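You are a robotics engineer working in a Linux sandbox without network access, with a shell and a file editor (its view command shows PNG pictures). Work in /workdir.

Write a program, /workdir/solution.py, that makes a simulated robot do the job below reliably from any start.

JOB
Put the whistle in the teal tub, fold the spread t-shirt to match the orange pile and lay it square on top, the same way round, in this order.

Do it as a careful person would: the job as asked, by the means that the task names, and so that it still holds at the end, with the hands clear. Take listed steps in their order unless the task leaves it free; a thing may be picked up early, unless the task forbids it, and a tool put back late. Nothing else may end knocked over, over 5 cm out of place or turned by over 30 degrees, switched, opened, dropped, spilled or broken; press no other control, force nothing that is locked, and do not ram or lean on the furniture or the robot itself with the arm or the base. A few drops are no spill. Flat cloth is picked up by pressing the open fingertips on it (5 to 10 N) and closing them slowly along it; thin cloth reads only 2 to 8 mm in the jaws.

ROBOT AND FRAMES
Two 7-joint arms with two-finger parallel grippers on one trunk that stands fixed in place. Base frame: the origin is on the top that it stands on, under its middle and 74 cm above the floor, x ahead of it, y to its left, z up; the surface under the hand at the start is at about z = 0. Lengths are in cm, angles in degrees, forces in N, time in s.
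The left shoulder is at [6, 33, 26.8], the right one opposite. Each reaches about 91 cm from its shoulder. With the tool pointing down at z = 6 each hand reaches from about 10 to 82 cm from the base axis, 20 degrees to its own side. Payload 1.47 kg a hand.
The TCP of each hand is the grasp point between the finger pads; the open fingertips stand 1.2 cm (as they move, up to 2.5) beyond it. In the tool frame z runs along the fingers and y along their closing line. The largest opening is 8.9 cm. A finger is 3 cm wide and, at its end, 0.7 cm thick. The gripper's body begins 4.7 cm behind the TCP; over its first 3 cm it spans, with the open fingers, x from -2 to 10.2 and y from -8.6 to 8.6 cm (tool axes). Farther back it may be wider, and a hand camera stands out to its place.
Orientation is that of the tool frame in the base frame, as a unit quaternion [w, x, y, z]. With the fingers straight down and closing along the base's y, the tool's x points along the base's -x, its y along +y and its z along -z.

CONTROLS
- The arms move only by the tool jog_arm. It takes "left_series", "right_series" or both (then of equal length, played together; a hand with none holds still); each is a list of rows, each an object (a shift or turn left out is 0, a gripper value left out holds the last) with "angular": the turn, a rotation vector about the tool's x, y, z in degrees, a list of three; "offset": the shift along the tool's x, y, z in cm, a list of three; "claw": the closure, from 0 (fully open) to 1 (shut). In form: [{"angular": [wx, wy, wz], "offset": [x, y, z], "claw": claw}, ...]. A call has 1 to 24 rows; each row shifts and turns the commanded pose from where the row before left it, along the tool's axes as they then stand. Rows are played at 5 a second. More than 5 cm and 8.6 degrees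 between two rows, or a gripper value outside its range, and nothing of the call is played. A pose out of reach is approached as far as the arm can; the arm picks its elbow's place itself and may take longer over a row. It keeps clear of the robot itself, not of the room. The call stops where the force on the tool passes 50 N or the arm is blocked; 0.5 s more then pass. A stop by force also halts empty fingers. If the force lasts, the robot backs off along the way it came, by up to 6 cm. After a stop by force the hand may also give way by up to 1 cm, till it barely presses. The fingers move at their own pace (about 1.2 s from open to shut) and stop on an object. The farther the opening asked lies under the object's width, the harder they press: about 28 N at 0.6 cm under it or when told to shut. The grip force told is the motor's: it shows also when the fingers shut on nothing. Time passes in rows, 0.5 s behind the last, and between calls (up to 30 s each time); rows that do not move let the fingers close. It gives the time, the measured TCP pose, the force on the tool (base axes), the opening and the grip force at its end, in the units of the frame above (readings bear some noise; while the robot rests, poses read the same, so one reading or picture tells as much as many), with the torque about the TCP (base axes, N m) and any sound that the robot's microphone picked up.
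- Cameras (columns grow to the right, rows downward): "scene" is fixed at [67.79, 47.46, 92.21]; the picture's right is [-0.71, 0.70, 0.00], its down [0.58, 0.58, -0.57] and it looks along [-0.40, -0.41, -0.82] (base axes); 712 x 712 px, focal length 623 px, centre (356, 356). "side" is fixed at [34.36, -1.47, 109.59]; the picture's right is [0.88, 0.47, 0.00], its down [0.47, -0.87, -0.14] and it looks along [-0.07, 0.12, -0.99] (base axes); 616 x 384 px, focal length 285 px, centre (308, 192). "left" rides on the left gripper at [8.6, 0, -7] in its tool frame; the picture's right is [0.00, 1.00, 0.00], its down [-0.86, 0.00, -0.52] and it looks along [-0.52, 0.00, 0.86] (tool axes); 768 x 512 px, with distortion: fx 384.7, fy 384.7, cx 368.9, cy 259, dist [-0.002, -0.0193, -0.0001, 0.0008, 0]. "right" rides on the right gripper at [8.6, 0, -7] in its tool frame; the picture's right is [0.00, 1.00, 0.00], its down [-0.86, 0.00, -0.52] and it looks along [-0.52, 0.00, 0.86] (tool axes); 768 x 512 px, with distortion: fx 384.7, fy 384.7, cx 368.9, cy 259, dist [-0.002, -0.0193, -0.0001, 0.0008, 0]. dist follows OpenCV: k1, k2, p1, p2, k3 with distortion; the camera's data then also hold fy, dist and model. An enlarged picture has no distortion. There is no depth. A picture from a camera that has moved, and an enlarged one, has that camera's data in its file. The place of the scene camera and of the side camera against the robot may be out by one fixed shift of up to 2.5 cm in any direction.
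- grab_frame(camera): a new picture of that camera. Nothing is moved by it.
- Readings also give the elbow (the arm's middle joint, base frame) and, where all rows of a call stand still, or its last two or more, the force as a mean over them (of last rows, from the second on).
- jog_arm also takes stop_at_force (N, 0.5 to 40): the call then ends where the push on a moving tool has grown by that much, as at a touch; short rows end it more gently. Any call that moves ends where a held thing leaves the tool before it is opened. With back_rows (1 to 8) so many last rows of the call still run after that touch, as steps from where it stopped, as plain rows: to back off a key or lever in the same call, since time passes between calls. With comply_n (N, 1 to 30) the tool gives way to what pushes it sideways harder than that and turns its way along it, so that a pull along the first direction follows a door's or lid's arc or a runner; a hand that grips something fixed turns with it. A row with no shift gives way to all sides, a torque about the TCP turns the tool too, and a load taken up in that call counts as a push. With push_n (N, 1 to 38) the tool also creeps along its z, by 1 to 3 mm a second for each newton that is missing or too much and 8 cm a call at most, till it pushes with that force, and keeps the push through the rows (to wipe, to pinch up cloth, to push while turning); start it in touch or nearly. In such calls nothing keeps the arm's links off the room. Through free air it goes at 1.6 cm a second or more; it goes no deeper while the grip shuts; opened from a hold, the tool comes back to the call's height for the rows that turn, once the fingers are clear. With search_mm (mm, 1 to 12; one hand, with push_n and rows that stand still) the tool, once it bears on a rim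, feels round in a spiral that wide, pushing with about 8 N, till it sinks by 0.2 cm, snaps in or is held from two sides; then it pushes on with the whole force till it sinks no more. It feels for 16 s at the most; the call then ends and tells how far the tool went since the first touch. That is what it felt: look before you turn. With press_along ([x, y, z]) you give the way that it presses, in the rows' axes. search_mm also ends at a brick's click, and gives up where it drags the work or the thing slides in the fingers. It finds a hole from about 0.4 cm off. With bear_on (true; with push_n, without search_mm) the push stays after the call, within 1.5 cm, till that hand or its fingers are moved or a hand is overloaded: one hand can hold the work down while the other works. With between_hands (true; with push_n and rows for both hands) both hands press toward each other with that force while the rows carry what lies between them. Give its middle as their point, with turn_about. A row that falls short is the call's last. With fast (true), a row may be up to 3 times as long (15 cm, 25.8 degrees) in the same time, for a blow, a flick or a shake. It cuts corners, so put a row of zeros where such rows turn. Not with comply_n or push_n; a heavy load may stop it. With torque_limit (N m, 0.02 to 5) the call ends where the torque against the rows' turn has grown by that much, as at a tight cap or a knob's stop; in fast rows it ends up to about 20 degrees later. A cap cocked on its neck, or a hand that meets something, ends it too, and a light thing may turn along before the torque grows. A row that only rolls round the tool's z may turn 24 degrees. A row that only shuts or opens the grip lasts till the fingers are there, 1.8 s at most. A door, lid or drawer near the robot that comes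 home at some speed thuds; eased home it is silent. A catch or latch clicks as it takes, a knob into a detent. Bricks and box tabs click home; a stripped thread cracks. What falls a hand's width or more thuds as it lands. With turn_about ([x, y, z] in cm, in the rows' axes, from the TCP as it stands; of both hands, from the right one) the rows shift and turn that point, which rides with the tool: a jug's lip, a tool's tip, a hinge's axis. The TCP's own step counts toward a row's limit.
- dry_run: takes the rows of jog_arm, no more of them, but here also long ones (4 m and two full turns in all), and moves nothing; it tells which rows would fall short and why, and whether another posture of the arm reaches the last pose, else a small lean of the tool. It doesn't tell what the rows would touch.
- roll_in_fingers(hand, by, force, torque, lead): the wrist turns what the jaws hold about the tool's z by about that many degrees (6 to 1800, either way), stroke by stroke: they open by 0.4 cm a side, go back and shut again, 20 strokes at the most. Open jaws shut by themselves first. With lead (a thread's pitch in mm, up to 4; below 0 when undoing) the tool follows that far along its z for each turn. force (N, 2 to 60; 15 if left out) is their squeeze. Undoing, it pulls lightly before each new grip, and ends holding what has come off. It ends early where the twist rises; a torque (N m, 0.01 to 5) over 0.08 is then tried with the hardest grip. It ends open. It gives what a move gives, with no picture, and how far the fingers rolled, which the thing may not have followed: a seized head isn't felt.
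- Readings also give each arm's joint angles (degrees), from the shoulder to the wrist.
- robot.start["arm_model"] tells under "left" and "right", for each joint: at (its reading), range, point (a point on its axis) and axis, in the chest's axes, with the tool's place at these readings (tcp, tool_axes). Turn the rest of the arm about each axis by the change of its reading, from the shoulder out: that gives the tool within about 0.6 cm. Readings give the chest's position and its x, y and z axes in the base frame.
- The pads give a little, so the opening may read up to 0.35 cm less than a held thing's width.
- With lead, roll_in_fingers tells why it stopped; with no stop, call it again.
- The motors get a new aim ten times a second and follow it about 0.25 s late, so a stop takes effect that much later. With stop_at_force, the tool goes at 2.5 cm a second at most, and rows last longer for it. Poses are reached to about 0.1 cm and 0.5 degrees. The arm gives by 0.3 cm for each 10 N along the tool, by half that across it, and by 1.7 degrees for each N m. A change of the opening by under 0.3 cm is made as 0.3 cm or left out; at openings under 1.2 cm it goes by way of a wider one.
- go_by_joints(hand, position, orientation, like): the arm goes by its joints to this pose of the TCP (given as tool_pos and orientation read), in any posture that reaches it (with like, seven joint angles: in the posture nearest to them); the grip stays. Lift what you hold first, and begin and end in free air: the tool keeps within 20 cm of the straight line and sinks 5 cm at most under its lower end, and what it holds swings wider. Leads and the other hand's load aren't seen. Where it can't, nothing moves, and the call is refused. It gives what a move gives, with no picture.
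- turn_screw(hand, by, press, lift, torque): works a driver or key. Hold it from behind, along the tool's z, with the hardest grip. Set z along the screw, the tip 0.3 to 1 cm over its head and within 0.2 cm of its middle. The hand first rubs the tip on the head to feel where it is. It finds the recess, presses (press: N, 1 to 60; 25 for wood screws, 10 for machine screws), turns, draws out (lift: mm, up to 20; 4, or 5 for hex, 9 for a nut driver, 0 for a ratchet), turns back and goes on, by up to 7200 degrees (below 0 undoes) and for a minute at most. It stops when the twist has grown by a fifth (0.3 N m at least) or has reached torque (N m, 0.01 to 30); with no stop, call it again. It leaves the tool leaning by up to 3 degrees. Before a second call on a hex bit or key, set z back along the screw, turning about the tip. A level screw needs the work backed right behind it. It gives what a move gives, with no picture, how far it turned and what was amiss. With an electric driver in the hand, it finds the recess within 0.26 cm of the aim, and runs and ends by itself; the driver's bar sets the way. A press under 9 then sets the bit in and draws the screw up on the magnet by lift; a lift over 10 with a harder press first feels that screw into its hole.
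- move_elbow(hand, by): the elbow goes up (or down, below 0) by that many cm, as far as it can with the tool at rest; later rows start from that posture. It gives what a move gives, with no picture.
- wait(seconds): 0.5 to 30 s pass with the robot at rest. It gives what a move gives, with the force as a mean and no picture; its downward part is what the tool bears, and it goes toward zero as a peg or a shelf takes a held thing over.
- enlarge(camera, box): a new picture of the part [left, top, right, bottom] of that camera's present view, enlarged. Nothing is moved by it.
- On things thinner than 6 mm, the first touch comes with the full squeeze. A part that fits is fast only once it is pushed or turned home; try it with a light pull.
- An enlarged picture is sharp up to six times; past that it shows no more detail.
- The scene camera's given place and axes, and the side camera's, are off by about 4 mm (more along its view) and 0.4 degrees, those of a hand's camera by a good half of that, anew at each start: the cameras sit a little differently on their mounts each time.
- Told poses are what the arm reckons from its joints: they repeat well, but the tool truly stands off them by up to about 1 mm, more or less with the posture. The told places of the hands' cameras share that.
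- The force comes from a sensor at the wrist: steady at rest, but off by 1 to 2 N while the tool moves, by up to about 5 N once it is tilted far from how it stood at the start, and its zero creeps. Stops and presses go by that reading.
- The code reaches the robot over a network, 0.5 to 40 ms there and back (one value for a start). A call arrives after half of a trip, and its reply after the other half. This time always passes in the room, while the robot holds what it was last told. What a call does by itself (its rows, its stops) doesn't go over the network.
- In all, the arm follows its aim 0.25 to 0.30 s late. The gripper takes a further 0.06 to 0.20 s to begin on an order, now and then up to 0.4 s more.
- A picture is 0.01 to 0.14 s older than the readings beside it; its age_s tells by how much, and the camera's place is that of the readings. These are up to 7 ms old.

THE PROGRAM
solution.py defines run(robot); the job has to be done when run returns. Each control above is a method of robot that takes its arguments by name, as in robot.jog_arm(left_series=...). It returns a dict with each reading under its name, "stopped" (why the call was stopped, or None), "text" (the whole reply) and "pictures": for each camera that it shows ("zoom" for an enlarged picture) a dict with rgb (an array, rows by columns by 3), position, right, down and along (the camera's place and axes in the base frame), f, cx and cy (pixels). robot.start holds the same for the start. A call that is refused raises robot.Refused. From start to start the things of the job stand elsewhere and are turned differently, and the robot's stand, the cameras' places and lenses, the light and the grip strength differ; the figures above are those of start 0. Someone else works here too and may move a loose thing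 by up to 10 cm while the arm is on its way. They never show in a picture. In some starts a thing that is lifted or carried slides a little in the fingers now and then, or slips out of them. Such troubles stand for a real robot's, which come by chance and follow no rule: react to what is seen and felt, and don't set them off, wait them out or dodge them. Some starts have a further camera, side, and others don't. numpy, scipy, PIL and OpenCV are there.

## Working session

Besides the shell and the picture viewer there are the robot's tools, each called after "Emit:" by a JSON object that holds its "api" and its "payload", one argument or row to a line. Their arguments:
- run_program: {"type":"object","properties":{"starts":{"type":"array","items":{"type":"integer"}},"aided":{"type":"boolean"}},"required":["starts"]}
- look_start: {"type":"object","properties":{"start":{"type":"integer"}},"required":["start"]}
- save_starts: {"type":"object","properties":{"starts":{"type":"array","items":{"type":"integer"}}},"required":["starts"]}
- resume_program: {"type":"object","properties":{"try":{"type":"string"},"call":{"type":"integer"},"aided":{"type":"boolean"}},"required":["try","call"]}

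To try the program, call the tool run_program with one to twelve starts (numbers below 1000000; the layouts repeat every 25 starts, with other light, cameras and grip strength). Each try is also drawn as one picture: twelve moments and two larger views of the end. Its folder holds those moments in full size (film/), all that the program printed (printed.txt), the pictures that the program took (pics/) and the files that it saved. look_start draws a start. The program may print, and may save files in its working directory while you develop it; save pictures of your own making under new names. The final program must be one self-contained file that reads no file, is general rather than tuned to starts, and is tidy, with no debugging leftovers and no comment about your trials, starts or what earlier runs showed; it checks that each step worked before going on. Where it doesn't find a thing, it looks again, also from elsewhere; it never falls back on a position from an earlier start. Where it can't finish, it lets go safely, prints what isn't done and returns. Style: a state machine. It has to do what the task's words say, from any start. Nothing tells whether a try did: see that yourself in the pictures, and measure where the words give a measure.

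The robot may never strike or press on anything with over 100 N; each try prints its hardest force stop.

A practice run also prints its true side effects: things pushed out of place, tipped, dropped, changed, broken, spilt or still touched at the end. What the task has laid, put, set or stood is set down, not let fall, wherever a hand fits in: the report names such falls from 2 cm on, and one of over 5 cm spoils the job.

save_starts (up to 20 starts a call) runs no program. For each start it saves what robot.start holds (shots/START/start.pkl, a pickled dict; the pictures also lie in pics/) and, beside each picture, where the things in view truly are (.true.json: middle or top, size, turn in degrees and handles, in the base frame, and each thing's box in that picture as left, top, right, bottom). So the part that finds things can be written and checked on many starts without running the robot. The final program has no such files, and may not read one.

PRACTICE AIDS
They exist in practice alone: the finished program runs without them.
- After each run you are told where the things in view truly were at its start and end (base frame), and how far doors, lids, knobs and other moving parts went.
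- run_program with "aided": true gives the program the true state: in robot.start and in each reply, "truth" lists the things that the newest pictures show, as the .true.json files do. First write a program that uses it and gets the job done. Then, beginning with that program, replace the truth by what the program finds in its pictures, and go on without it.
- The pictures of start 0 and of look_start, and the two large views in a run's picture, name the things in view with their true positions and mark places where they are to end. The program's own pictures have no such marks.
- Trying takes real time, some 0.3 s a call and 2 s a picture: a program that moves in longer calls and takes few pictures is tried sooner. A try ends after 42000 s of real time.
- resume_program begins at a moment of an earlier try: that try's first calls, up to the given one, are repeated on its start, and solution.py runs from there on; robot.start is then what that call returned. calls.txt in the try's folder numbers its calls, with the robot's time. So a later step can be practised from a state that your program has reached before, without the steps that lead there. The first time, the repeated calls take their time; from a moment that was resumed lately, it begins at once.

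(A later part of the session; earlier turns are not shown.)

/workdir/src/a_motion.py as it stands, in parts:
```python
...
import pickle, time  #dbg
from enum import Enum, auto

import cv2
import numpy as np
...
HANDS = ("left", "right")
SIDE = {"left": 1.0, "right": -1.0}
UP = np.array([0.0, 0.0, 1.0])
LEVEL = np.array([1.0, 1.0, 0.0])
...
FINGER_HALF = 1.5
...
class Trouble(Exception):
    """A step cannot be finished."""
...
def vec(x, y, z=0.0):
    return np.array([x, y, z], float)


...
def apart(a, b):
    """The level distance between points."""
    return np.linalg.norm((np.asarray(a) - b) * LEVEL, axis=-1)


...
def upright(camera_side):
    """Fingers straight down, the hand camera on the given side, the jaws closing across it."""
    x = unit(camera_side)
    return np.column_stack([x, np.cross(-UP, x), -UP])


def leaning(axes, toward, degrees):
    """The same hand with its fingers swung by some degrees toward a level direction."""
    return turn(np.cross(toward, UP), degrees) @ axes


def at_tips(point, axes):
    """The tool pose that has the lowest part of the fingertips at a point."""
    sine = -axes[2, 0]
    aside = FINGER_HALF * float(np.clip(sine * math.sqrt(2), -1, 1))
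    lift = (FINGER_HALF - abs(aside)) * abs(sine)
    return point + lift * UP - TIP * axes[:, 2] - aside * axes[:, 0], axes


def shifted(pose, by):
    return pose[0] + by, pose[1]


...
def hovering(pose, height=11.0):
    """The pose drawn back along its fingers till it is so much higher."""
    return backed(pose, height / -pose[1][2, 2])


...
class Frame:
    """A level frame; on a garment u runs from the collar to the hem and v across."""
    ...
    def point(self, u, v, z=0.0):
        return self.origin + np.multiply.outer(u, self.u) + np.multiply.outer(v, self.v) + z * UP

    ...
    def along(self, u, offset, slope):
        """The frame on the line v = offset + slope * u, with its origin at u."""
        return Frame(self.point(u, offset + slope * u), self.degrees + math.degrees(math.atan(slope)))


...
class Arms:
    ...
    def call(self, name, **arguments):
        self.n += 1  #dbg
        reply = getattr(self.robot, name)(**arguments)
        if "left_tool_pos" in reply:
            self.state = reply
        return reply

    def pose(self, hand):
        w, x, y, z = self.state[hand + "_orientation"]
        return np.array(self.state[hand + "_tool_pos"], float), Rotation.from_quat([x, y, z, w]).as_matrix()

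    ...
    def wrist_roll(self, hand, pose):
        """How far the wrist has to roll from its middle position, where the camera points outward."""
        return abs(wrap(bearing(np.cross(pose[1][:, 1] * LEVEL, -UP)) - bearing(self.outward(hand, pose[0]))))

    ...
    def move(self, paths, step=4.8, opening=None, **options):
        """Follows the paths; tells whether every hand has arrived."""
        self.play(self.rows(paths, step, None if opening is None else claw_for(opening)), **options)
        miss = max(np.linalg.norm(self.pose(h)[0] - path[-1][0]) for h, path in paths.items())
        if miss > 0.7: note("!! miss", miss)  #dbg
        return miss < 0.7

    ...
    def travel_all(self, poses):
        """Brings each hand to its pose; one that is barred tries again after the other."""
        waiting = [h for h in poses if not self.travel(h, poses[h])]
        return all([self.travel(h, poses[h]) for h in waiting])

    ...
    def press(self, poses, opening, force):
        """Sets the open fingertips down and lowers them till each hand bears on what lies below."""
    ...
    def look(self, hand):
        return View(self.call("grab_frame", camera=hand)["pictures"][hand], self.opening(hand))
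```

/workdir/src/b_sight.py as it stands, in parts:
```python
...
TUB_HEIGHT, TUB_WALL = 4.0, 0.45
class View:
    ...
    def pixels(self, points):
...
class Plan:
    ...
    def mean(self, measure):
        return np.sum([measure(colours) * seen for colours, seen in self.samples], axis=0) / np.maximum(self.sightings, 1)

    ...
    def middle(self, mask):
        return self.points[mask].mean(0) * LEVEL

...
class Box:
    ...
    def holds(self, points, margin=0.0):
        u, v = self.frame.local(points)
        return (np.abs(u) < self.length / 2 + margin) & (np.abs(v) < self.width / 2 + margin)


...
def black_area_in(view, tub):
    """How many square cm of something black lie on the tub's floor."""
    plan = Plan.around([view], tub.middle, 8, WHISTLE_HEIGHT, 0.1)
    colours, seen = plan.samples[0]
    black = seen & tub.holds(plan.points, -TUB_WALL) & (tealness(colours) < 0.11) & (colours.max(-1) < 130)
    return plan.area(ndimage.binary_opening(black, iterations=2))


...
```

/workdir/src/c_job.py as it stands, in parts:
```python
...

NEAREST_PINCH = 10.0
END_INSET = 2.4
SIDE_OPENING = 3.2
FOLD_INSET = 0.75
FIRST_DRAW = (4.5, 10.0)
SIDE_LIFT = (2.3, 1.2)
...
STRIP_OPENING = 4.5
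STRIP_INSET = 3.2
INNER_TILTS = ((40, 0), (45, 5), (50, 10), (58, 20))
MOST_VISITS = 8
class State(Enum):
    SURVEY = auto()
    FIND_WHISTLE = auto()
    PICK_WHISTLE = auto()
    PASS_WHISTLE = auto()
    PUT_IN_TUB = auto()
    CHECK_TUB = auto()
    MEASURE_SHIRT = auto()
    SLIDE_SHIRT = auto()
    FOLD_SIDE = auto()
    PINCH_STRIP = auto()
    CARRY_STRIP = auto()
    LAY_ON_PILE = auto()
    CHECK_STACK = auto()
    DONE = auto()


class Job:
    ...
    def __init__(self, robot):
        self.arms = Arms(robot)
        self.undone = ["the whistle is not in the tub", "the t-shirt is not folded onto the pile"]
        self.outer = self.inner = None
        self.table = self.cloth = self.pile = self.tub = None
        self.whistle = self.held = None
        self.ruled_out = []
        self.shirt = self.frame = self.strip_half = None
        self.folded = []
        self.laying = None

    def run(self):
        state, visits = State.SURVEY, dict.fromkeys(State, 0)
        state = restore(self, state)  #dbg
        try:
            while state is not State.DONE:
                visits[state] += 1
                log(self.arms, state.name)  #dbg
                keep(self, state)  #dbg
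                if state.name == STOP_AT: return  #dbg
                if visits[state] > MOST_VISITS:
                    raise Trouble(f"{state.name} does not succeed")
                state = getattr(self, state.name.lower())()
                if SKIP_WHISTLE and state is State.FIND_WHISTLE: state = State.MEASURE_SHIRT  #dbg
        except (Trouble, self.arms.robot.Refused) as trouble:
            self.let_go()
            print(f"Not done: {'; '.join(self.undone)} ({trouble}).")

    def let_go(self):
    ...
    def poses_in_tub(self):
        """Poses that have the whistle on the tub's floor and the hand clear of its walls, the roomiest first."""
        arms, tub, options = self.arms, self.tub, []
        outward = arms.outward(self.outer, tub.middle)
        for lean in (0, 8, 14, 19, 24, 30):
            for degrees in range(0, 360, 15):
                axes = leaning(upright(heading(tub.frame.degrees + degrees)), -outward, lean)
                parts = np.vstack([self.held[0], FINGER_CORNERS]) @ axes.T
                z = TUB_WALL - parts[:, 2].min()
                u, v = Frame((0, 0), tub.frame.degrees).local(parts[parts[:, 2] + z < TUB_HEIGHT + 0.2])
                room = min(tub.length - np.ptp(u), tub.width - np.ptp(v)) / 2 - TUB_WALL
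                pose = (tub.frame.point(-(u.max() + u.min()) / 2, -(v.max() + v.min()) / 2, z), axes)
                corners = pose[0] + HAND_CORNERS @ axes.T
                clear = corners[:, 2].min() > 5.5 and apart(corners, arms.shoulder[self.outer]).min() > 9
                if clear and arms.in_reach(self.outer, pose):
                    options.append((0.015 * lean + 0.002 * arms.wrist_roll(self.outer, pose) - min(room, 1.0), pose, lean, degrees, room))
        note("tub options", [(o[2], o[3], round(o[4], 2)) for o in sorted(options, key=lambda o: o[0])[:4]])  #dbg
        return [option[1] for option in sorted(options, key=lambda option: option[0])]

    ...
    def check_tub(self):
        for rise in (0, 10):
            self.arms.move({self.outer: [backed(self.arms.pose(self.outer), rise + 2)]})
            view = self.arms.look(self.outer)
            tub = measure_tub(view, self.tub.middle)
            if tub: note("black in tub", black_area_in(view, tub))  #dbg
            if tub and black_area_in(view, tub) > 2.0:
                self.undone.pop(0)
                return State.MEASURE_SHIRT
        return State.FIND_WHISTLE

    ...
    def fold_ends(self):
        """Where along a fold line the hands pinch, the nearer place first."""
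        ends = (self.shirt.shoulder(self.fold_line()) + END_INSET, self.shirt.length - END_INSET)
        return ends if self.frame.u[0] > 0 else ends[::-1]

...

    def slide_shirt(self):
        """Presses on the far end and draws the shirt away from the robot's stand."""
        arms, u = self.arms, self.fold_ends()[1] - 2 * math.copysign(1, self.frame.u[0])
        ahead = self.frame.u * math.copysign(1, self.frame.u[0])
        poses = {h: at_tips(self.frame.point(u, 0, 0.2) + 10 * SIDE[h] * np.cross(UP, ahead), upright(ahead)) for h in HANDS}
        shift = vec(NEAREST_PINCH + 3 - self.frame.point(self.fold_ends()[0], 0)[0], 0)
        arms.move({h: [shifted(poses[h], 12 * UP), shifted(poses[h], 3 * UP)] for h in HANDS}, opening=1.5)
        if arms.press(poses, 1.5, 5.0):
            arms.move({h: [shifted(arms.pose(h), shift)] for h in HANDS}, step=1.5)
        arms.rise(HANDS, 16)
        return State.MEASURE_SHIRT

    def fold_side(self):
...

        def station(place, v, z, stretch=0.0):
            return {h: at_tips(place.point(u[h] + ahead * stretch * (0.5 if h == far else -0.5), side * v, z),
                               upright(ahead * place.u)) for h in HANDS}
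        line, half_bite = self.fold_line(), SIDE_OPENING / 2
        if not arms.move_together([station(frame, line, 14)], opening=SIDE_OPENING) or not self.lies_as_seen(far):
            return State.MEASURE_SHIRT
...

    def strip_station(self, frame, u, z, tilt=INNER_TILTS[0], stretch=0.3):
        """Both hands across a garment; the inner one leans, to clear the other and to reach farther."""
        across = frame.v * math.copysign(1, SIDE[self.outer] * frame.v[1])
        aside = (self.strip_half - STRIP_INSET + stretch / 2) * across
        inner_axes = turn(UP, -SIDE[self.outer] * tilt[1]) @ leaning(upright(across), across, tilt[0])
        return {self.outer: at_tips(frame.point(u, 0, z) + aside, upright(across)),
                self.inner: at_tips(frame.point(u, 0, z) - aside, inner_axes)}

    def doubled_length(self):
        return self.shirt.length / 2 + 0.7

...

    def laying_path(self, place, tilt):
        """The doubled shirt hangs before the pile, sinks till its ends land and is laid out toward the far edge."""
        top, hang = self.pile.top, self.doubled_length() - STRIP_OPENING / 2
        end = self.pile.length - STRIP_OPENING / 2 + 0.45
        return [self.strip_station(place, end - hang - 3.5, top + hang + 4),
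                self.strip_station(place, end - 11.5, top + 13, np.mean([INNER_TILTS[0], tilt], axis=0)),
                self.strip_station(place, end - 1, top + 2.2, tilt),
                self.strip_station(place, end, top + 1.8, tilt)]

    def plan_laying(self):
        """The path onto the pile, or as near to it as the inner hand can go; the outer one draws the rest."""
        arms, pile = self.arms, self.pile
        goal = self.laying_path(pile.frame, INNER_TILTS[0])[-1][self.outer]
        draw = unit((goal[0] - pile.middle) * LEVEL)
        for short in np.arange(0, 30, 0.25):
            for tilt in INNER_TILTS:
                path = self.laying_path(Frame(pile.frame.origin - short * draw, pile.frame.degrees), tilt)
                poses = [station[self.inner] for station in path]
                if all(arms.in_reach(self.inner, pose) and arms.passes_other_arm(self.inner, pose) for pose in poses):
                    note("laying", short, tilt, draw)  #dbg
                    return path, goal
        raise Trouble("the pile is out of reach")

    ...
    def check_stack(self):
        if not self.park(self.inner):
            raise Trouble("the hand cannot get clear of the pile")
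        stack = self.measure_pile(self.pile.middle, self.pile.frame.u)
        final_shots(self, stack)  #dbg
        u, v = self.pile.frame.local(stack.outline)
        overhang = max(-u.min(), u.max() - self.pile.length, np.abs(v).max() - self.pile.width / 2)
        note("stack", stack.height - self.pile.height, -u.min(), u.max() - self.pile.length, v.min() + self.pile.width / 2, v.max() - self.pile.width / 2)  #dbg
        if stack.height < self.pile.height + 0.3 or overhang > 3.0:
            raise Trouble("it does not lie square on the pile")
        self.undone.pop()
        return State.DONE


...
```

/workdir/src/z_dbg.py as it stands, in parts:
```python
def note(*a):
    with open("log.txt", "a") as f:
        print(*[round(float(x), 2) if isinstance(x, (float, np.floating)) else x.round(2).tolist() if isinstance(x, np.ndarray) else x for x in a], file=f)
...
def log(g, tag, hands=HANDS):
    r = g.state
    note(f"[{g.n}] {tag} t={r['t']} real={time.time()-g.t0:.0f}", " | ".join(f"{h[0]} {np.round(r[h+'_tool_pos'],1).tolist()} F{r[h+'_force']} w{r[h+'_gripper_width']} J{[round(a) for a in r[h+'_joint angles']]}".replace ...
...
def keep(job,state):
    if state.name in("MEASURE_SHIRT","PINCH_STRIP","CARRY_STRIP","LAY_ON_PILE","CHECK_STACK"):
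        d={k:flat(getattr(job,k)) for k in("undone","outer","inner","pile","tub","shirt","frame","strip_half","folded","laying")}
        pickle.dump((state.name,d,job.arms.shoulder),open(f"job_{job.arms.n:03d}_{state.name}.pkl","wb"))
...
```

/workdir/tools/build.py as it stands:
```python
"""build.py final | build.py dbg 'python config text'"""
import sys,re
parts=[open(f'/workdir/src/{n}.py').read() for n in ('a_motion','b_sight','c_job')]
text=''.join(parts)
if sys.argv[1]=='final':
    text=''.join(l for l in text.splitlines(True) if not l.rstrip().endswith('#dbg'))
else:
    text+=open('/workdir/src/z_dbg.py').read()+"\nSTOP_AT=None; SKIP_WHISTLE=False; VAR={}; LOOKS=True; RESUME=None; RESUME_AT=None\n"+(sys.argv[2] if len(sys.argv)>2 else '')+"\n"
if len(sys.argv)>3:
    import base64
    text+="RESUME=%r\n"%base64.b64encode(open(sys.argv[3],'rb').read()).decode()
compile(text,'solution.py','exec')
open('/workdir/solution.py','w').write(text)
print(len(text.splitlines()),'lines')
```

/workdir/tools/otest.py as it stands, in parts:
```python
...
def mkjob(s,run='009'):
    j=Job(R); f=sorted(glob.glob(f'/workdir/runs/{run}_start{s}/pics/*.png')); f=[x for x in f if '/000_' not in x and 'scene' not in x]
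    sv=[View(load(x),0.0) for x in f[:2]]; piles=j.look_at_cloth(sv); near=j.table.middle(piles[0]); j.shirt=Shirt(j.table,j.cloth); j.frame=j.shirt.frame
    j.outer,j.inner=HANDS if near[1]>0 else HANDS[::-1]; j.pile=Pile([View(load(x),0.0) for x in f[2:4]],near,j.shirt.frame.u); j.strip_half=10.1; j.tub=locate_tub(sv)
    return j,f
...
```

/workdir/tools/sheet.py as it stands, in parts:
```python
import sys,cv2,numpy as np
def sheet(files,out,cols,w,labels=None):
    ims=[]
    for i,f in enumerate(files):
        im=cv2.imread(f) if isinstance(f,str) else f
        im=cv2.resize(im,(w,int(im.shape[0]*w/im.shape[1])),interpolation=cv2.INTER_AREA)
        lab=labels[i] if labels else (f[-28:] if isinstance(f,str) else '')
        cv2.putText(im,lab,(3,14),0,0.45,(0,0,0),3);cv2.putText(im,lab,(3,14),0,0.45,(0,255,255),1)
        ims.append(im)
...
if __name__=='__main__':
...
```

```bash
cd /workdir; cat runs/010_start109/log.txt | cut -c1-220 | head -60; python3 tools/sheet.py view/a.png 2 760 runs/010_start109/pics/029_left.png runs/010_start109/pics/036_left.png runs/010_start109/pics/041_left.png runs/010_start109/pics/061_left.png
```

```text
[0] SURVEY t=0.0 real=0 l [41.1,21.2,25.7] F[0.0,0.0,0.0] w8.89 J[37,-21,-16,132,-6,68,-156] | r [36.3,-14.6,34.0] F[0.0,0.0,0.0] w8.89 J[60,-26,-22,122,-10,83,-139]
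pile [33.78, 45.16, 0.0] 1.22 23.8 21.23 3.8
[9] FIND_WHISTLE t=13.6 real=45 l [38.6,44.3,36.6] F[0.1,0.1,-0.2] w0.0 J[-34,-42,10,135,9,68,-8] | r [38.0,-23.0,45.0] F[0.1,0.5,-1.0] w0.0 J[21,-41,1,122,-8,78,22]
sighted [31.34, -30.55, 0.0] -60.06
[12] PICK_WHISTLE t=16.0 real=58 l [38.0,23.0,45.0] F[0.3,0.0,0.0] w0.0 J[22,-41,1,122,-8,78,23] | r [38.0,-23.0,45.0] F[0.1,0.5,-1.0] w0.0 J[21,-41,1,122,-8,78,22]
close left (0, 0) [30.84, -30.07, 0.0] -59.41 False
[20] grasp t=27.4 real=109 l [31.0,-30.3,2.9] F[0.2,-0.3,-0.3] w2.16 J[68,56,2,66,-1,58,10]
[21] PUT_IN_TUB t=28.7 real=113 l [31.0,-30.4,14.1] F[-0.1,-0.1,0.0] w2.16 J[67,49,2,58,-2,72,10] | r [26.0,-52.0,45.0] F[0.1,-0.3,-0.2] w0.0 J[-44,-33,0,110,0,103,1]
tub options [(19, 0, np.float64(1.14)), (19, 315, np.float64(0.89)), (19, 180, np.float64(1.14)), (19, 225, np.float64(0.82))]
tub [22.4, 34.95, 0.0] 90.0 12.2 7.4
tub options [(19, 0, np.float64(0.34)), (19, 180, np.float64(0.34)), (19, 315, np.float64(0.09)), (24, 90, np.float64(0.37))]
!! stopped in row 13 (left hand): the force on the tool changed by as much as was asked; the commanded pose now lies on the row's line, as far along as the tool got []
[26] down t=36.0 real=152 l [22.4,34.5,3.4] F[-0.5,-0.2,0.7] w2.16 J[-32,-23,32,173,18,48,72]
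  aimed [22.39, 34.56, 3.58]
[28] CHECK_TUB t=38.3 real=173 l [26.1,35.0,14.5] F[-0.1,-0.4,-0.2] w3.1 J[-32,-35,26,158,13,74,71] | r [26.0,-52.0,45.0] F[0.0,-0.2,-0.2] w0.0 J[-44,-33,0,110,0,103,1]
black in tub 11.34
[30] MEASURE_SHIRT t=39.0 real=178 l [26.8,35.1,16.5] F[0.1,-0.4,-0.3] w3.1 J[-33,-36,25,155,12,78,71] | r [26.0,-52.0,45.0] F[0.1,-0.2,-0.3] w0.0 J[-44,-33,0,110,0,103,1]
shirt [7.04, 1.19, 0.0] 1.53 49.2 18.18 27.75
[35] FOLD_SIDE t=44.5 real=204 l [38.0,23.0,45.0] F[-0.2,0.0,-0.3] w0.0 J[21,-40,1,122,-8,78,23] | r [38.0,-23.0,45.0] F[-0.1,-0.1,-1.2] w0.0 J[22,-40,1,122,-8,78,22]
  lies as seen right 519.0 0.0 0.0
     press {'left': (3.3, 2.74), 'right': (1.4, 2.76)}
     press {'left': (5.5, 2.72), 'right': (4.9, 2.71)}
     press {'left': (8.3, 2.7), 'right': (7.1, 2.7)}
[43] side pinch t=56.1 real=440 l [11.5,-7.5,2.7] F[0.7,-1.7,6.3] w0.4 J[33,17,46,141,-26,29,103] | r [54.2,-6.0,2.7] F[-0.9,-2.2,6.6] w0.4 J[25,32,4,109,-3,39,30]
[44] side laid t=60.2 real=644 l [11.4,-11.9,3.5] F[0.6,0.2,0.2] w0.36 J[35,24,47,131,-31,36,107] | r [54.3,-11.1,3.5] F[-0.5,0.1,0.0] w0.4 J[21,28,4,114,-3,39,24]
[46] MEASURE_SHIRT t=62.8 real=729 l [11.7,-12.8,16.4] F[0.3,0.0,-0.5] w1.94 J[23,6,61,124,-6,53,89] | r [54.1,-11.7,16.5] F[0.0,-0.1,-0.6] w2.02 J[20,14,4,110,-1,56,23]
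folded [7.05, -3.31, 0.0] 1.25 top -0.11 [[-10.6, -10.7, -10.4, -10.4, -10.7, -10.6, -10.5, -10.4, -10.5, -10.4]]
[51] FOLD_SIDE t=69.0 real=758 l [38.0,23.0,45.0] F[0.0,-0.3,-0.2] w0.0 J[21,-40,1,122,-8,78,23] | r [38.0,-23.0,45.0] F[0.0,0.2,-1.1] w0.0 J[21,-40,2,122,-7,78,22]
  lies as seen left 518.12 0.0 0.0
     press {'left': (1.0, 2.78), 'right': (1.1, 2.75)}
     press {'left': (7.0, 2.73), 'right': (6.9, 2.7)}
[58] side pinch t=78.8 real=879 l [53.8,6.3,2.7] F[-0.8,2.0,7.2] w0.47 J[25,31,5,111,-4,38,34] | r [11.2,5.4,2.7] F[0.8,0.4,6.3] w0.5 J[32,13,48,146,-22,27,98]
[59] side laid t=83.0 real=1012 l [53.7,7.2,3.4] F[-1.9,-1.0,0.1] w0.47 J[24,30,5,111,-4,40,32] | r [10.8,6.1,3.6] F[1.5,-0.4,1.7] w0.47 J[25,15,55,143,-24,31,99]
[61] MEASURE_SHIRT t=85.6 real=1078 l [53.5,7.9,16.4] F[0.4,-0.3,-0.2] w1.94 J[23,16,6,107,-2,56,31] | r [11.1,6.9,16.5] F[0.1,-0.2,-0.2] w1.94 J[20,-18,61,137,19,53,66]
folded [6.35, -4.51, 0.0] 3.44 top 1.46 [[-10.0, -10.5, -10.2, -10.1, -9.8, -9.6, -9.7, -9.8, -10.1, -10.2], [9.9, 9.7, 9.4, 7.9, 10.2, 10.5, 10.0, 9.9, 9.8, 9.8]]
[66] PINCH_STRIP t=91.9 real=1100 l [38.1,23.0,45.0] F[0.0,-0.6,-0.3] w0.0 J[22,-40,0,122,-8,78,23] | r [38.0,-23.0,45.0] F[0.1,0.1,-1.0] w0.0 J[21,-40,1,122,-8,78,22]
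  lies as seen left 522.84 0.0 0.0
     press {'left': (0.9, 3.0), 'right': (0.6, 3.3)}
     press {'left': (5.3, 2.79), 'right': (4.7, 3.09)}
     press {'left': (4.8, 2.8), 'right': (5.5, 3.08)}
     press {'left': (7.9, 2.76), 'right': (7.0, 3.03)}
[77] strip pinch t=108.6 real=1535 l [31.5,3.6,3.0] F[0.8,0.7,7.7] w0.68 J[24,9,24,146,-8,25,149] | r [32.2,-10.3,3.2] F[1.4,-1.5,7.8] w0.65 J[42,3,-15,157,89,37,-149]
[79] CARRY_STRIP t=111.6 real=1703 l [21.2,3.3,33.6] F[0.3,-0.6,-1.3] w0.68 J[32,-31,23,125,12,84,144] | r [22.0,-11.0,34.0] F[1.0,-0.4,0.7] w0.65 J[27,-63,-2,155,36,75,-73]
laying 0.0 (58, 20) [0.81, 0.58, 0.0]
follow [-0.07, -0.11, 0.0] -0.8 20.51
[82] LAY_ON_PILE t=116.1 real=1990 l [29.0,52.0,33.9] F[0.2,-0.8,-1.0] w0.68 J[24,-52,-38,128,-30,96,86] | r [29.5,37.5,34.3] F[0.9,-0.2,0.3] w0.65 J[47,31,30,77,0,38,-23]
[83] laid t=121.0 real=2311 l [55.5,52.5,8.6] F[-0.3,-1.0,0.1] w0.68 J[109,-37,-123,110,-38,54,95] | r [55.5,37.5,8.6] F[1.5,0.5,1.2] w0.61 J[38,77,34,54,0,2,-40]
[88] CHECK_STACK t=126.2 real=2539 l [55.5,52.6,23.6] F[0.3,-1.0,-0.5] w2.2 J[101,-25,-112,100,-25,72,87] | r [52.8,29.5,19.0] F[1.8,-0.3,0.8] w2.2 J[21,50,41,91,1,-6,-38]
pile [31.77, 44.09, 0.0] 4.83 26.23 22.94 7.8
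stack 4.0 1.55 0.51 -1.83 1.35
```

View /workdir/view/a.png

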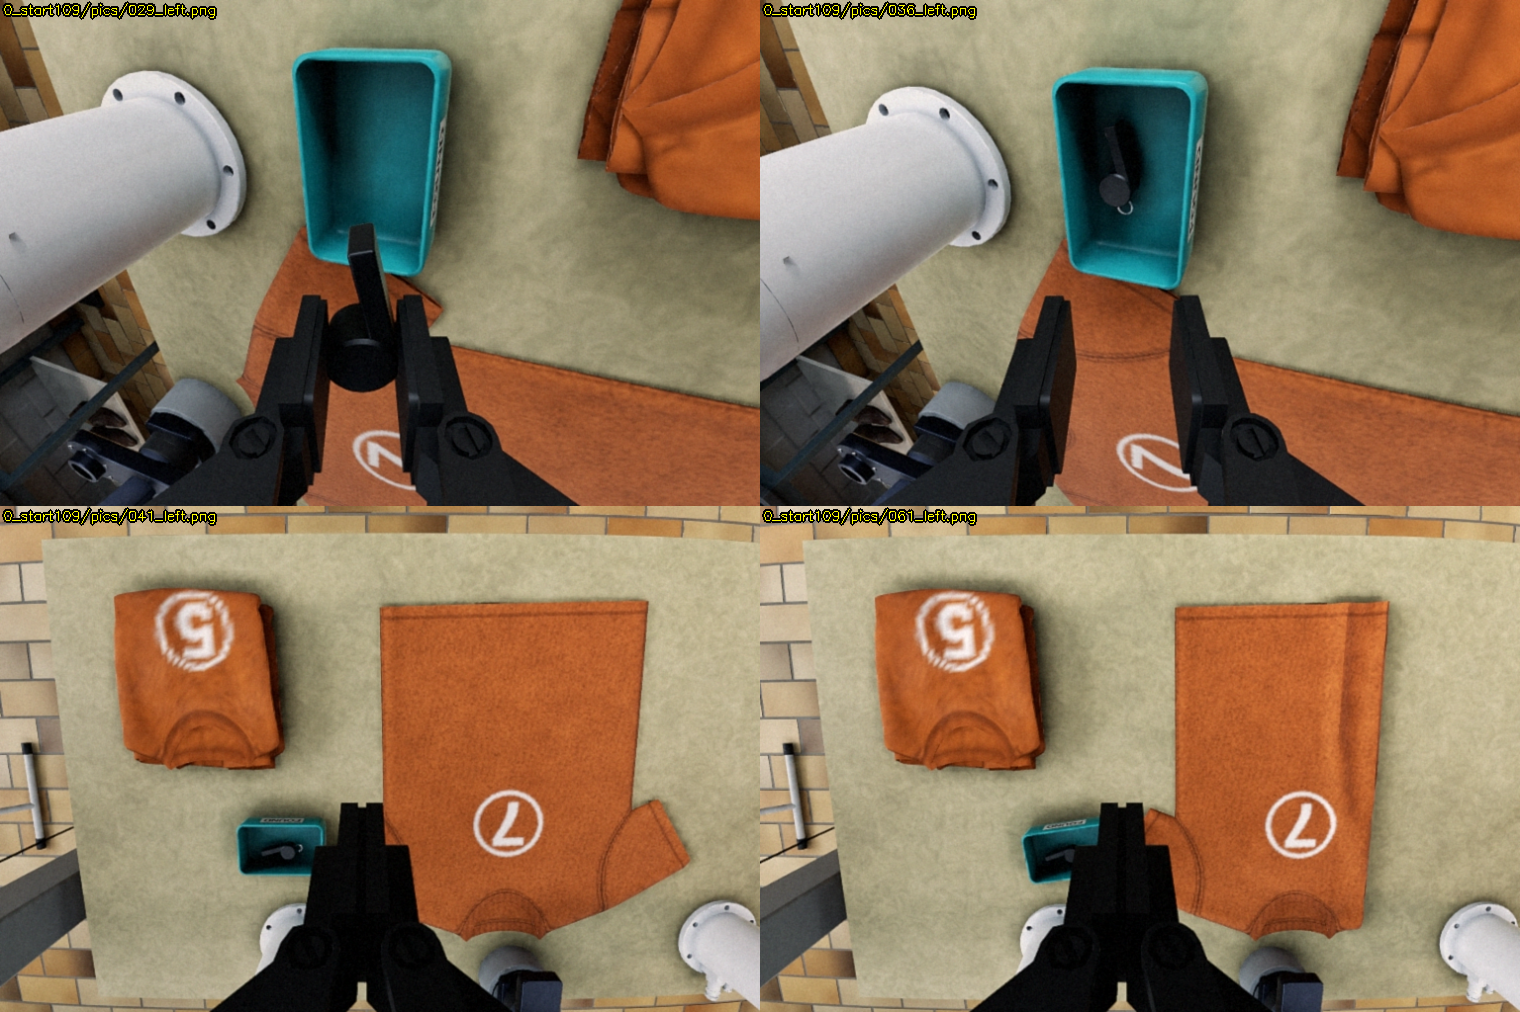

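```bash
cd /workdir; python3 tools/judge.py 010 120 222 117 115 103; for s in 120 222 117 115 103; do echo $s; grep -E 'follow|laying|^pile|folded|!!|stack' runs/010_start$s/log.txt | cut -c1-230; done
```

```text
120
pile [33.57, 45.05, 0.0] 1.06 23.8 21.23 2.9
!! stopped in row 13 (left hand): the force on the tool changed by as much as was asked; the commanded pose now lies on the row's line, as far along as the tool got []
folded [12.99, -4.14, 0.0] 3.48 top -0.03 [[-10.2, -10.1, -10.2, -10.0, -10.3, -10.2, -10.3, -10.2, -10.1, -10.0]]
folded [12.92, -3.69, 0.0] 3.49 top 0.27 [[-10.0, -10.1, -10.0, -9.9, -10.0, -10.1, -10.2, -10.3, -10.4, -10.3], [10.1, 10.2, 10.1, 10.0, 9.9, 10.1, 10.2, 10.3, 10.4, 10.3]]
laying 0.0 (58, 20) [0.81, 0.59, 0.0]
follow [0.39, -0.71, 0.0] -0.73 20.79
pile [32.43, 44.94, 0.0] 1.3 25.27 23.03 6.0
stack 3.1 0.86 0.38 -1.36 1.43
222
pile [33.86, 54.89, 0.0] 1.59 23.59 20.93 3.9
!! stopped in row 13 (right hand): the force on the tool changed by as much as was asked; the commanded pose now lies on the row's line, as far along as the tool got []
!! miss 0.7
!! stopped in row 13 (left hand): the force on the tool changed by as much as was asked; the commanded pose now lies on the row's line, as far along as the tool got []
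folded [10.05, -1.64, 0.0] 3.41 top 0.09 [[-9.5, -9.8, -10.3, -10.3, -10.4, -10.5, -10.4, -10.3, -10.2, -9.4]]
folded [10.15, -1.53, 0.0] 4.04 top 0.34 [[-10.2, -10.2, -10.1, -10.3, -10.4, -10.3, -10.3, -10.2, -10.3, -10.3], [10.7, 10.4, 10.0, 10.1, 10.2, 10.2, 10.3, 10.4, 10.4, 10.9]]
laying 7.0 (58, 20) [0.79, 0.61, 0.0]
follow [-0.1, -0.0, 0.0] 0.31 20.35
pile [32.9, 53.06, 0.0] 6.19 25.49 21.45 6.6
stack 2.7 1.38 1.25 -2.04 -0.5
117
pile [33.58, 54.74, 0.0] 1.23 23.99 21.36 3.4
!! stopped in row 13 (left hand): the force on the tool changed by as much as was asked; the commanded pose now lies on the row's line, as far along as the tool got []
!! miss 0.78
folded [7.27, 3.84, 0.0] -9.57 top 0.18 [[-10.5, -10.6, -10.6, -10.8, -10.6, -10.6, -10.6, -10.6, -10.4, -10.4]]
folded [7.38, 3.45, 0.0] -8.64 top 0.17 [[-10.2, -10.1, -10.2, -10.3, -10.3, -10.2, -10.3, -10.2, -10.1, -10.1], [10.9, 10.3, 10.2, 10.1, 10.2, 10.4, 10.3, 10.2, 10.1, 10.2]]
laying 7.0 (58, 20) [0.81, 0.59, 0.0]
follow [0.78, 0.1, 0.0] -0.7 20.95
pile [32.77, 53.4, 0.0] 4.07 25.51 23.05 6.1
stack 2.7 0.73 0.77 -2.33 0.3
115
pile [33.55, 34.74, 0.0] 1.4 23.8 21.23 3.5
!! stopped in row 13 (left hand): the force on the tool changed by as much as was asked; the commanded pose now lies on the row's line, as far along as the tool got []
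!! miss 0.86
folded [11.7, -2.83, 0.0] 6.97 top 0.09 [[10.1, 10.1, 10.1, 10.1, 10.4, 10.4, 10.2, 10.2, 10.0, 10.0]]
folded [11.55, -3.73, 0.0] 7.67 top 0.19 [[10.2, 10.1, 10.1, 10.2, 10.4, 10.4, 10.3, 10.3, 10.2, 10.2], [-9.3, -9.8, -10.2, -10.1, -9.7, -10.2, -10.2, -10.5, -7.6, -8.7]]
laying 0.0 (40, 0) [0.8, 0.6, 0.0]
follow [0.53, -0.2, 0.0] -0.23 20.65
pile [33.23, 33.48, 0.0] 4.32 24.48 21.87 6.6
stack 3.1 0.4 0.37 -1.63 -0.21
103
pile [33.74, 39.63, 0.0] 1.18 23.43 20.92 3.5
!! refused left [23.3, 42.0, 17.3] [-0.31, 0.95, -0.04] [-0.37, -0.16, -0.91]
!! stopped in row 13 (left hand): the force on the tool changed by as much as was asked; the commanded pose now lies on the row's line, as far along as the tool got []
folded [8.45, -4.15, 0.0] 9.37 top 0.16 [[10.3, 10.1, 10.3, 10.4, 10.5, 10.6, 10.6, 10.4, 10.5, 10.5]]
folded [8.5, -4.55, 0.0] 9.36 top 0.22 [[10.5, 10.1, 10.1, 10.1, 10.3, 10.2, 10.2, 10.0, 10.1, 10.1], [-10.5, -10.5, -10.3, -10.0, -10.0, -10.2, -10.0, -10.0, -10.1, -10.1]]
laying 0.0 (40, 0) [0.8, 0.6, 0.0]
follow [0.29, -0.09, 0.0] -0.51 20.5
pile [32.97, 37.63, 0.0] 5.61 24.6 22.21 5.8
stack 2.3 0.76 0.31 -2.54 -0.43
```

View /workdir/view/j.png

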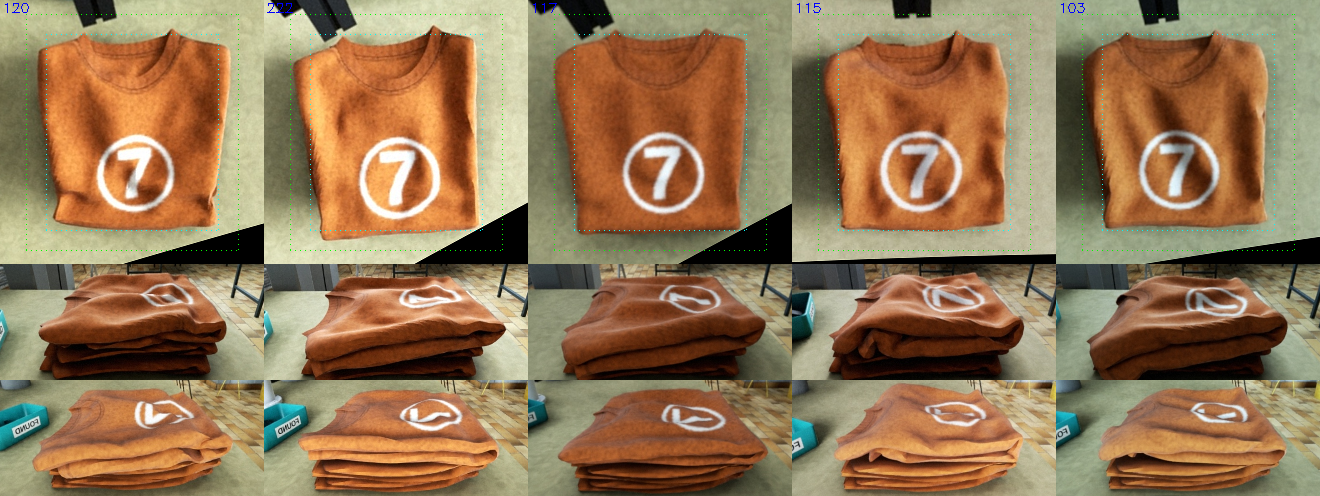

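```bash
cd /workdir; cp src/c_job.py exp/c_job_010.py; python3 - <<'E'
import re
p='src/c_job.py'; s=open(p).read()
s=s.replace("FOLD_INSET = 0.75\n","FOLD_INSET = 1.2\nFOLD_TAPER = 0.3\n")
s=s.replace("STRIP_INSET = 3.2\n","STRIP_INSET = 3.1\nLANDING_LEAD = 5.0\nLANDING_ASIDE = 0.8\n")
s=s.replace("NEAREST_PINCH = 10.0\n","TUB_GAP, TUB_DRAW = 1.2, 2.8\nNEAREST_PINCH = 10.0\n")
s=s.replace("    SLIDE_SHIRT = auto()\n","    FREE_TUB = auto()\n    SLIDE_SHIRT = auto()\n")
# tapered fold line
s=s.replace('''        def station(place, v, z, stretch=0.0):
            return {h: at_tips(place.point(u[h] + ahead * stretch * (0.5 if h == far else -0.5), side * v, z),
                               upright(ahead * place.u)) for h in HANDS}
''','''        def station(place, v, z, stretch=0.0):
            to_hem = {h: ahead if h == far else -ahead for h in HANDS}
            return {h: at_tips(place.point(u[h] + to_hem[h] * stretch / 2, side * (v + to_hem[h] * FOLD_TAPER), z),
                               upright(ahead * place.u)) for h in HANDS}
''')
s=s.replace('''    def laying_path(self, place, tilt):
        """The doubled shirt hangs before the pile, sinks till its ends land and is laid out toward the far edge."""
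        top, hang = self.pile.top, self.doubled_length() - STRIP_OPENING / 2
        end = self.pile.length - STRIP_OPENING / 2 + 0.45
        return [self.strip_station(place, end - hang - 3.5, top + hang + 4),
                self.strip_station(place, end - 11.5, top + 13, np.mean([INNER_TILTS[0], tilt], axis=0)),
''','''    def laying_path(self, place, tilt):
        """The doubled shirt hangs before the pile, sinks till its ends land and is laid out toward the far edge."""
        top, hang = self.pile.top, self.doubled_length() - STRIP_OPENING / 2
        end = self.pile.length - STRIP_OPENING / 2 + 0.45
        lag = LANDING_ASIDE + 0.15 * apart(place.origin, self.pile.frame.origin)
        landing = Frame(place.origin + lag * self.across(place), place.degrees)
        return [self.strip_station(landing, end - hang - LANDING_LEAD, top + hang + 4),
                self.strip_station(landing, end - 11.5, top + 13, np.mean([INNER_TILTS[0], tilt], axis=0)),
''')
s=s.replace('''    def strip_station(self, frame, u, z, tilt=INNER_TILTS[0], stretch=0.3):
        """Both hands across a garment; the inner one leans, to clear the other and to reach farther."""
        across = frame.v * math.copysign(1, SIDE[self.outer] * frame.v[1])
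''','''    def across(self, frame):
        """The way across a garment from the inner hand to the outer one."""
        return frame.v * math.copysign(1, SIDE[self.outer] * frame.v[1])

    def strip_station(self, frame, u, z, tilt=INNER_TILTS[0], stretch=0.3):
        """Both hands across a garment; the inner one leans, to clear the other and to reach farther."""
        across = self.across(frame)
''')
open(p,'w').write(s)
E
grep -n "def measure_shirt" -A14 src/c_job.py; cat tools/otest.py | head -40; cat runs/010_start109/calls.txt | sed -n 28,45p | cut -c1-150
```

```text
310:    def measure_shirt(self):
311-        self.look_at_cloth(self.look_over_table())
312-        if not self.folded:
313-            self.shirt = Shirt(self.table, self.cloth)
314-            self.frame = self.shirt.frame
315-            note("shirt", self.frame.origin, self.frame.degrees, self.shirt.length, self.shirt.half_body, self.shirt.half_span)  #dbg
316-            if self.frame.u @ self.pile.frame.u < 0.5:
317-                raise Trouble("the t-shirt lies turned too far from the pile")
318-            too_near = self.frame.point(self.fold_ends()[0], 0)[0] < NEAREST_PINCH
319-            return State.SLIDE_SHIRT if too_near else State.FOLD_SIDE
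320-        for _ in range(2):
321-            outline = Outline(self.table.points[self.cloth], self.frame)
322-            hem = outline.bottom()
323-            top = hem - self.shirt.length
324-            if len(self.folded) == 1:
import sys,glob,pickle,os
sys.path.insert(0,'/workdir/tools'); os.chdir('/tmp')
exec(open('/workdir/solution.py').read())
from cam import load
class R:
    start=pickle.load(open('/workdir/shots/0/start.pkl','rb'))
def note(*a): print(*[round(float(x),2) if isinstance(x,(float,np.floating)) else x.round(2).tolist() if isinstance(x,np.ndarray) else x for x in a])
def mkjob(s,run='009'):
    j=Job(R); f=sorted(glob.glob(f'/workdir/runs/{run}_start{s}/pics/*.png')); f=[x for x in f if '/000_' not in x and 'scene' not in x]
    sv=[View(load(x),0.0) for x in f[:2]]; piles=j.look_at_cloth(sv); near=j.table.middle(piles[0]); j.shirt=Shirt(j.table,j.cloth); j.frame=j.shirt.frame
    j.outer,j.inner=HANDS if near[1]>0 else HANDS[::-1]; j.pile=Pile([View(load(x),0.0) for x in f[2:4]],near,j.shirt.frame.u); j.strip_half=10.1; j.tub=locate_tub(sv)
    return j,f
if __name__=='__main__':
  for s in (1,20,21,23,9,16):
    j,f=mkjob(s); print('==',s)
    for T in (INNER_TILTS,INNER_TILTS+((65,25),),INNER_TILTS+((65,30),),INNER_TILTS+((70,30),)):
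        old=INNER_TILTS; INNER_TILTS=T
        try: j.plan_laying()
        except Trouble as e: print(e)
        INNER_TILTS=old
    k=sorted(glob.glob(f'/workdir/runs/009_start{s}/s_*_over_scene.jpg'))
    calls=[x for x in sorted(glob.glob(f'/workdir/runs/009_start{s}/pics/*_{j.outer}.png'))]
    for x in calls:
        p=load(x)
        if 36<p['position'][2]<42: print(x[-14:],j.pile.follow(View(p,0.7)))
28 38.3 s jog_arm
29 39.0 s jog_arm
30 39.1 s grab_frame
31 41.1 s go_by_joints
32 43.2 s go_by_joints
33 44.5 s jog_arm
34 44.6 s grab_frame
35 44.6 s grab_frame
36 48.4 s jog_arm
37 48.4 s grab_frame
38 50.5 s jog_arm
39 52.0 s jog_arm
40 52.9 s jog_arm
41 53.7 s jog_arm
42 54.4 s jog_arm
43 56.1 s jog_arm
44 60.2 s jog_arm
45 61.4 s jog_arm
```

```bash
cd /workdir; python3 - <<'E'
p='src/c_job.py'; s=open(p).read()
s=s.replace('''            too_near = self.frame.point(self.fold_ends()[0], 0)[0] < NEAREST_PINCH
''','''            if not self.tub_freed and self.cloth_at_tub() is not None:
                return State.FREE_TUB
            too_near = self.frame.point(self.fold_ends()[0], 0)[0] < NEAREST_PINCH
''')
s=s.replace("        self.folded = []\n","        self.tub_freed = False\n        self.folded = []\n")
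s=s.replace('''    def slide_shirt(self):
''','''    def cloth_at_tub(self):
        """Where the spread shirt touches the tub, if it does."""
        points = self.table.points[self.cloth]
        touching = points[self.tub.holds(points, TUB_GAP)]
        return touching.mean(0) * LEVEL if len(touching) else None

    def free_tub(self):
        """Holds the sleeve down and eases the tub off it, so that the cloth cannot drag the tub along."""
        arms, table, tub, contact = self.arms, self.table, self.tub, self.cloth_at_tub()
        self.tub_freed = True
        away = max((tub.frame.u, tub.frame.v, -tub.frame.u, -tub.frame.v), key=lambda d: d @ (tub.middle - contact))
        firm = table.points[ndimage.distance_transform_edt(self.cloth) * table.cell > 2.5]
        spot = firm[np.argmin(apart(firm, contact - 7 * away))] * LEVEL
        outward = arms.outward(self.inner, spot)
        pin = at_tips(spot + 0.2 * UP, leaning(upright(outward), outward, 35))
        hook = at_tips(tub.middle + (TUB_HEIGHT - 1.3) * UP, self.poses_in_tub()[0][1])
        slack = (tub.length if abs(away @ tub.frame.u) > 0.5 else tub.width) / 2 - TUB_WALL
        slack -= FINGER_HALF * abs(hook[1][:, 0] @ away) + 0.7 * abs(hook[1][:, 1] @ away)
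        note("free", contact, away, spot, slack)  #dbg
        if arms.travel_all({self.outer: hovering(hook), self.inner: hovering(pin)}):
            zoom(arms, self.inner, contact)  #dbg
            if arms.press({self.inner: pin}, 1.5, 6.0) and arms.move({self.outer: [hook]}, step=1.5, stop_at_force=5):
                arms.move({self.outer: [shifted(hook, (slack + TUB_DRAW) * away)]}, step=0.5, stop_at_force=12)
                log(arms, "drawn"); zoom(arms, self.inner, contact)  #dbg
                arms.move({self.outer: [shifted(arms.pose(self.outer), -away)]})
            arms.move({h: [hovering(arms.pose(h))] for h in HANDS})
            zoom(arms, self.inner, contact)  #dbg
        return State.CHECK_TUB

    def slide_shirt(self):
''')
s=s.replace('''            if tub and black_area_in(view, tub) > 2.0:
                self.undone.pop(0)
                return State.MEASURE_SHIRT
''','''            self.whistle_in_tub = bool(tub) and black_area_in(view, tub) > 2.0
            if self.whistle_in_tub:
                self.tub = tub
                return State.MEASURE_SHIRT
''')
s=s.replace('''        self.undone = ["the whistle is not in the tub", "the t-shirt is not folded onto the pile"]
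''','''        self.whistle_in_tub = self.shirt_on_pile = False
''')
s=s.replace('''            print(f"Not done: {'; '.join(self.undone)} ({trouble}).")
''','''            print(f"Stopped, as {trouble}.")
        if not self.whistle_in_tub:
            print("Not done: the whistle is not in the tub.")
        if not self.shirt_on_pile:
            print("Not done: the t-shirt does not lie folded on the pile.")
''')
s=s.replace("        self.undone.pop()\n","        self.shirt_on_pile = True\n")
s=s.replace('raise Trouble("it does not lie square on the pile")','raise Trouble("the t-shirt has not come to lie square")')
s=s.replace('''0.002 * arms.wrist_roll(self.outer, pose) - min(room, 1.0), pose, lean, degrees, room))
        note("tub options", [(o[2], o[3], round(o[4], 2)) for o in sorted(options, key=lambda o: o[0])[:4]])  #dbg
        return [option[1] for option in sorted(options, key=lambda option: option[0])]''','''0.002 * arms.wrist_roll(self.outer, pose) - min(room, 1.0), pose))
        return [pose for _, pose in sorted(options, key=lambda option: option[0])]''')
open(p,'w').write(s)
p='src/z_dbg.py'; s=open(p).read()
s=s.replace('("undone","outer"','("whistle_in_tub","tub_freed","held","outer"')
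s+='''def zoom(g,hand,point):
    v=g.look(hand); c,r=v.pixels(np.array(point,float)); c=float(np.clip(c,100,668)); r=float(np.clip(r,70,440))
    z=g.call("enlarge",camera=hand,box=[int(c-96),int(r-64),int(c+96),int(r+64)])["pictures"]["zoom"]
    cv2.imwrite(f"z_{g.n:03d}.jpg",z["rgb"][:,:,::-1])
'''
open(p,'w').write(s)
E
python3 tools/build.py dbg ''
cat > /tmp/t.py <<'E'
exec(open('/workdir/tools/otest.py').read().split("if __name__")[0])
for run,s in (('010',109),('010',120),('010',222),('010',117),('010',115),('010',103)):
    j,f=mkjob(s,run); 
    l=[x for x in open(f'/workdir/runs/{run}_start{s}/log.txt') if x.startswith('tub [')][0]
    a=eval(l[4:l.index(']')+1]); r=l[l.index(']')+1:].split()
    print(s,'coarse',j.tub.middle.round(1),round(j.tub.length,1),round(j.tub.width,1),'fine',a,r)
    j.tub.middle=vec(*a); j.tub.frame=Frame(a,float(r[0])); j.tub.length,j.tub.width=float(r[1]),float(r[2])
    print('  ',j.cloth_at_tub()); j.strip_half=9.8; j.plan_laying()
E
python3 /tmp/t.py
```

```text
1231 lines
109 coarse [22.5 34.1  0. ] 14.7 9.0 fine [22.4, 34.95, 0.0] ['90.0', '12.2', '7.4']
   [18.75384615 28.35164835  0.        ]
laying 0.0 (58, 20) [0.82, 0.58, 0.0]
120 coarse [21.4 39.2  0. ] 13.3 8.4 fine [21.46, 39.16, 0.0] ['112.31', '12.0', '7.22']
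   None
laying 0.0 (58, 20) [0.82, 0.58, 0.0]
222 coarse [20.5 49.6  0. ] 14.1 8.6 fine [21.05, 49.65, 0.0] ['104.53', '12.24', '7.4']
   NoneTraceback (most recent call last):
  File "/tmp/t.py", line 8, in <module>
    print('  ',j.cloth_at_tub()); j.strip_half=9.8; j.plan_laying()
                                                    ~~~~~~~~~~~~~^^
  File "<string>", line 1120, in plan_laying
Trouble: the pile is out of reach
```

```bash
cd /workdir; python3 - <<'E'
p='src/c_job.py'; s=open(p).read()
s=s.replace("def laying_path(self, place, tilt):","def laying_path(self, place, tilts):")
s=s.replace('''        return [self.strip_station(landing, end - hang - LANDING_LEAD, top + hang + 4),
                self.strip_station(landing, end - 11.5, top + 13, np.mean([INNER_TILTS[0], tilt], axis=0)),
                self.strip_station(place, end - 1, top + 2.2, tilt),
                self.strip_station(place, end, top + 1.8, tilt)]''','''        return [self.strip_station(landing, end - hang - LANDING_LEAD, top + hang + 4, tilts[0]),
                self.strip_station(landing, end - 11.5, top + 13, np.mean(tilts, axis=0)),
                self.strip_station(place, end - 1, top + 2.2, tilts[1]),
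                self.strip_station(place, end, top + 1.8, tilts[1])]''')
s=s.replace("self.laying_path(pile.frame, INNER_TILTS[0])[-1]","self.laying_path(pile.frame, INNER_TILTS[:2])[-1]")
s=s.replace('''            for tilt in INNER_TILTS:
                path = self.laying_path(Frame(pile.frame.origin - short * draw, pile.frame.degrees), tilt)''','''            for tilts in combinations_with_replacement(INNER_TILTS, 2):
                path = self.laying_path(Frame(pile.frame.origin - short * draw, pile.frame.degrees), tilts)''')
s=s.replace('note("laying", short, tilt, draw)','note("laying", short, tilts, draw)')
open(p,'w').write(s)
p='src/a_motion.py'; s=open(p).read()
s=s.replace("from enum import Enum, auto\n","from enum import Enum, auto\nfrom itertools import combinations_with_replacement\n")
open(p,'w').write(s)
E
python3 tools/build.py dbg ''; python3 /tmp/t.py
```

```text
1232 lines
109 coarse [22.5 34.1  0. ] 14.7 9.0 fine [22.4, 34.95, 0.0] ['90.0', '12.2', '7.4']
   [18.75384615 28.35164835  0.        ]
laying 0.0 ((40, 0), (58, 20)) [0.82, 0.58, 0.0]
120 coarse [21.4 39.2  0. ] 13.3 8.4 fine [21.46, 39.16, 0.0] ['112.31', '12.0', '7.22']
   None
laying 0.0 ((40, 0), (58, 20)) [0.82, 0.58, 0.0]
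222 coarse [20.5 49.6  0. ] 14.1 8.6 fine [21.05, 49.65, 0.0] ['104.53', '12.24', '7.4']
   NoneTraceback (most recent call last):
  File "/tmp/t.py", line 8, in <module>
    print('  ',j.cloth_at_tub()); j.strip_half=9.8; j.plan_laying()
                                                    ~~~~~~~~~~~~~^^
  File "<string>", line 1121, in plan_laying
Trouble: the pile is out of reach
```

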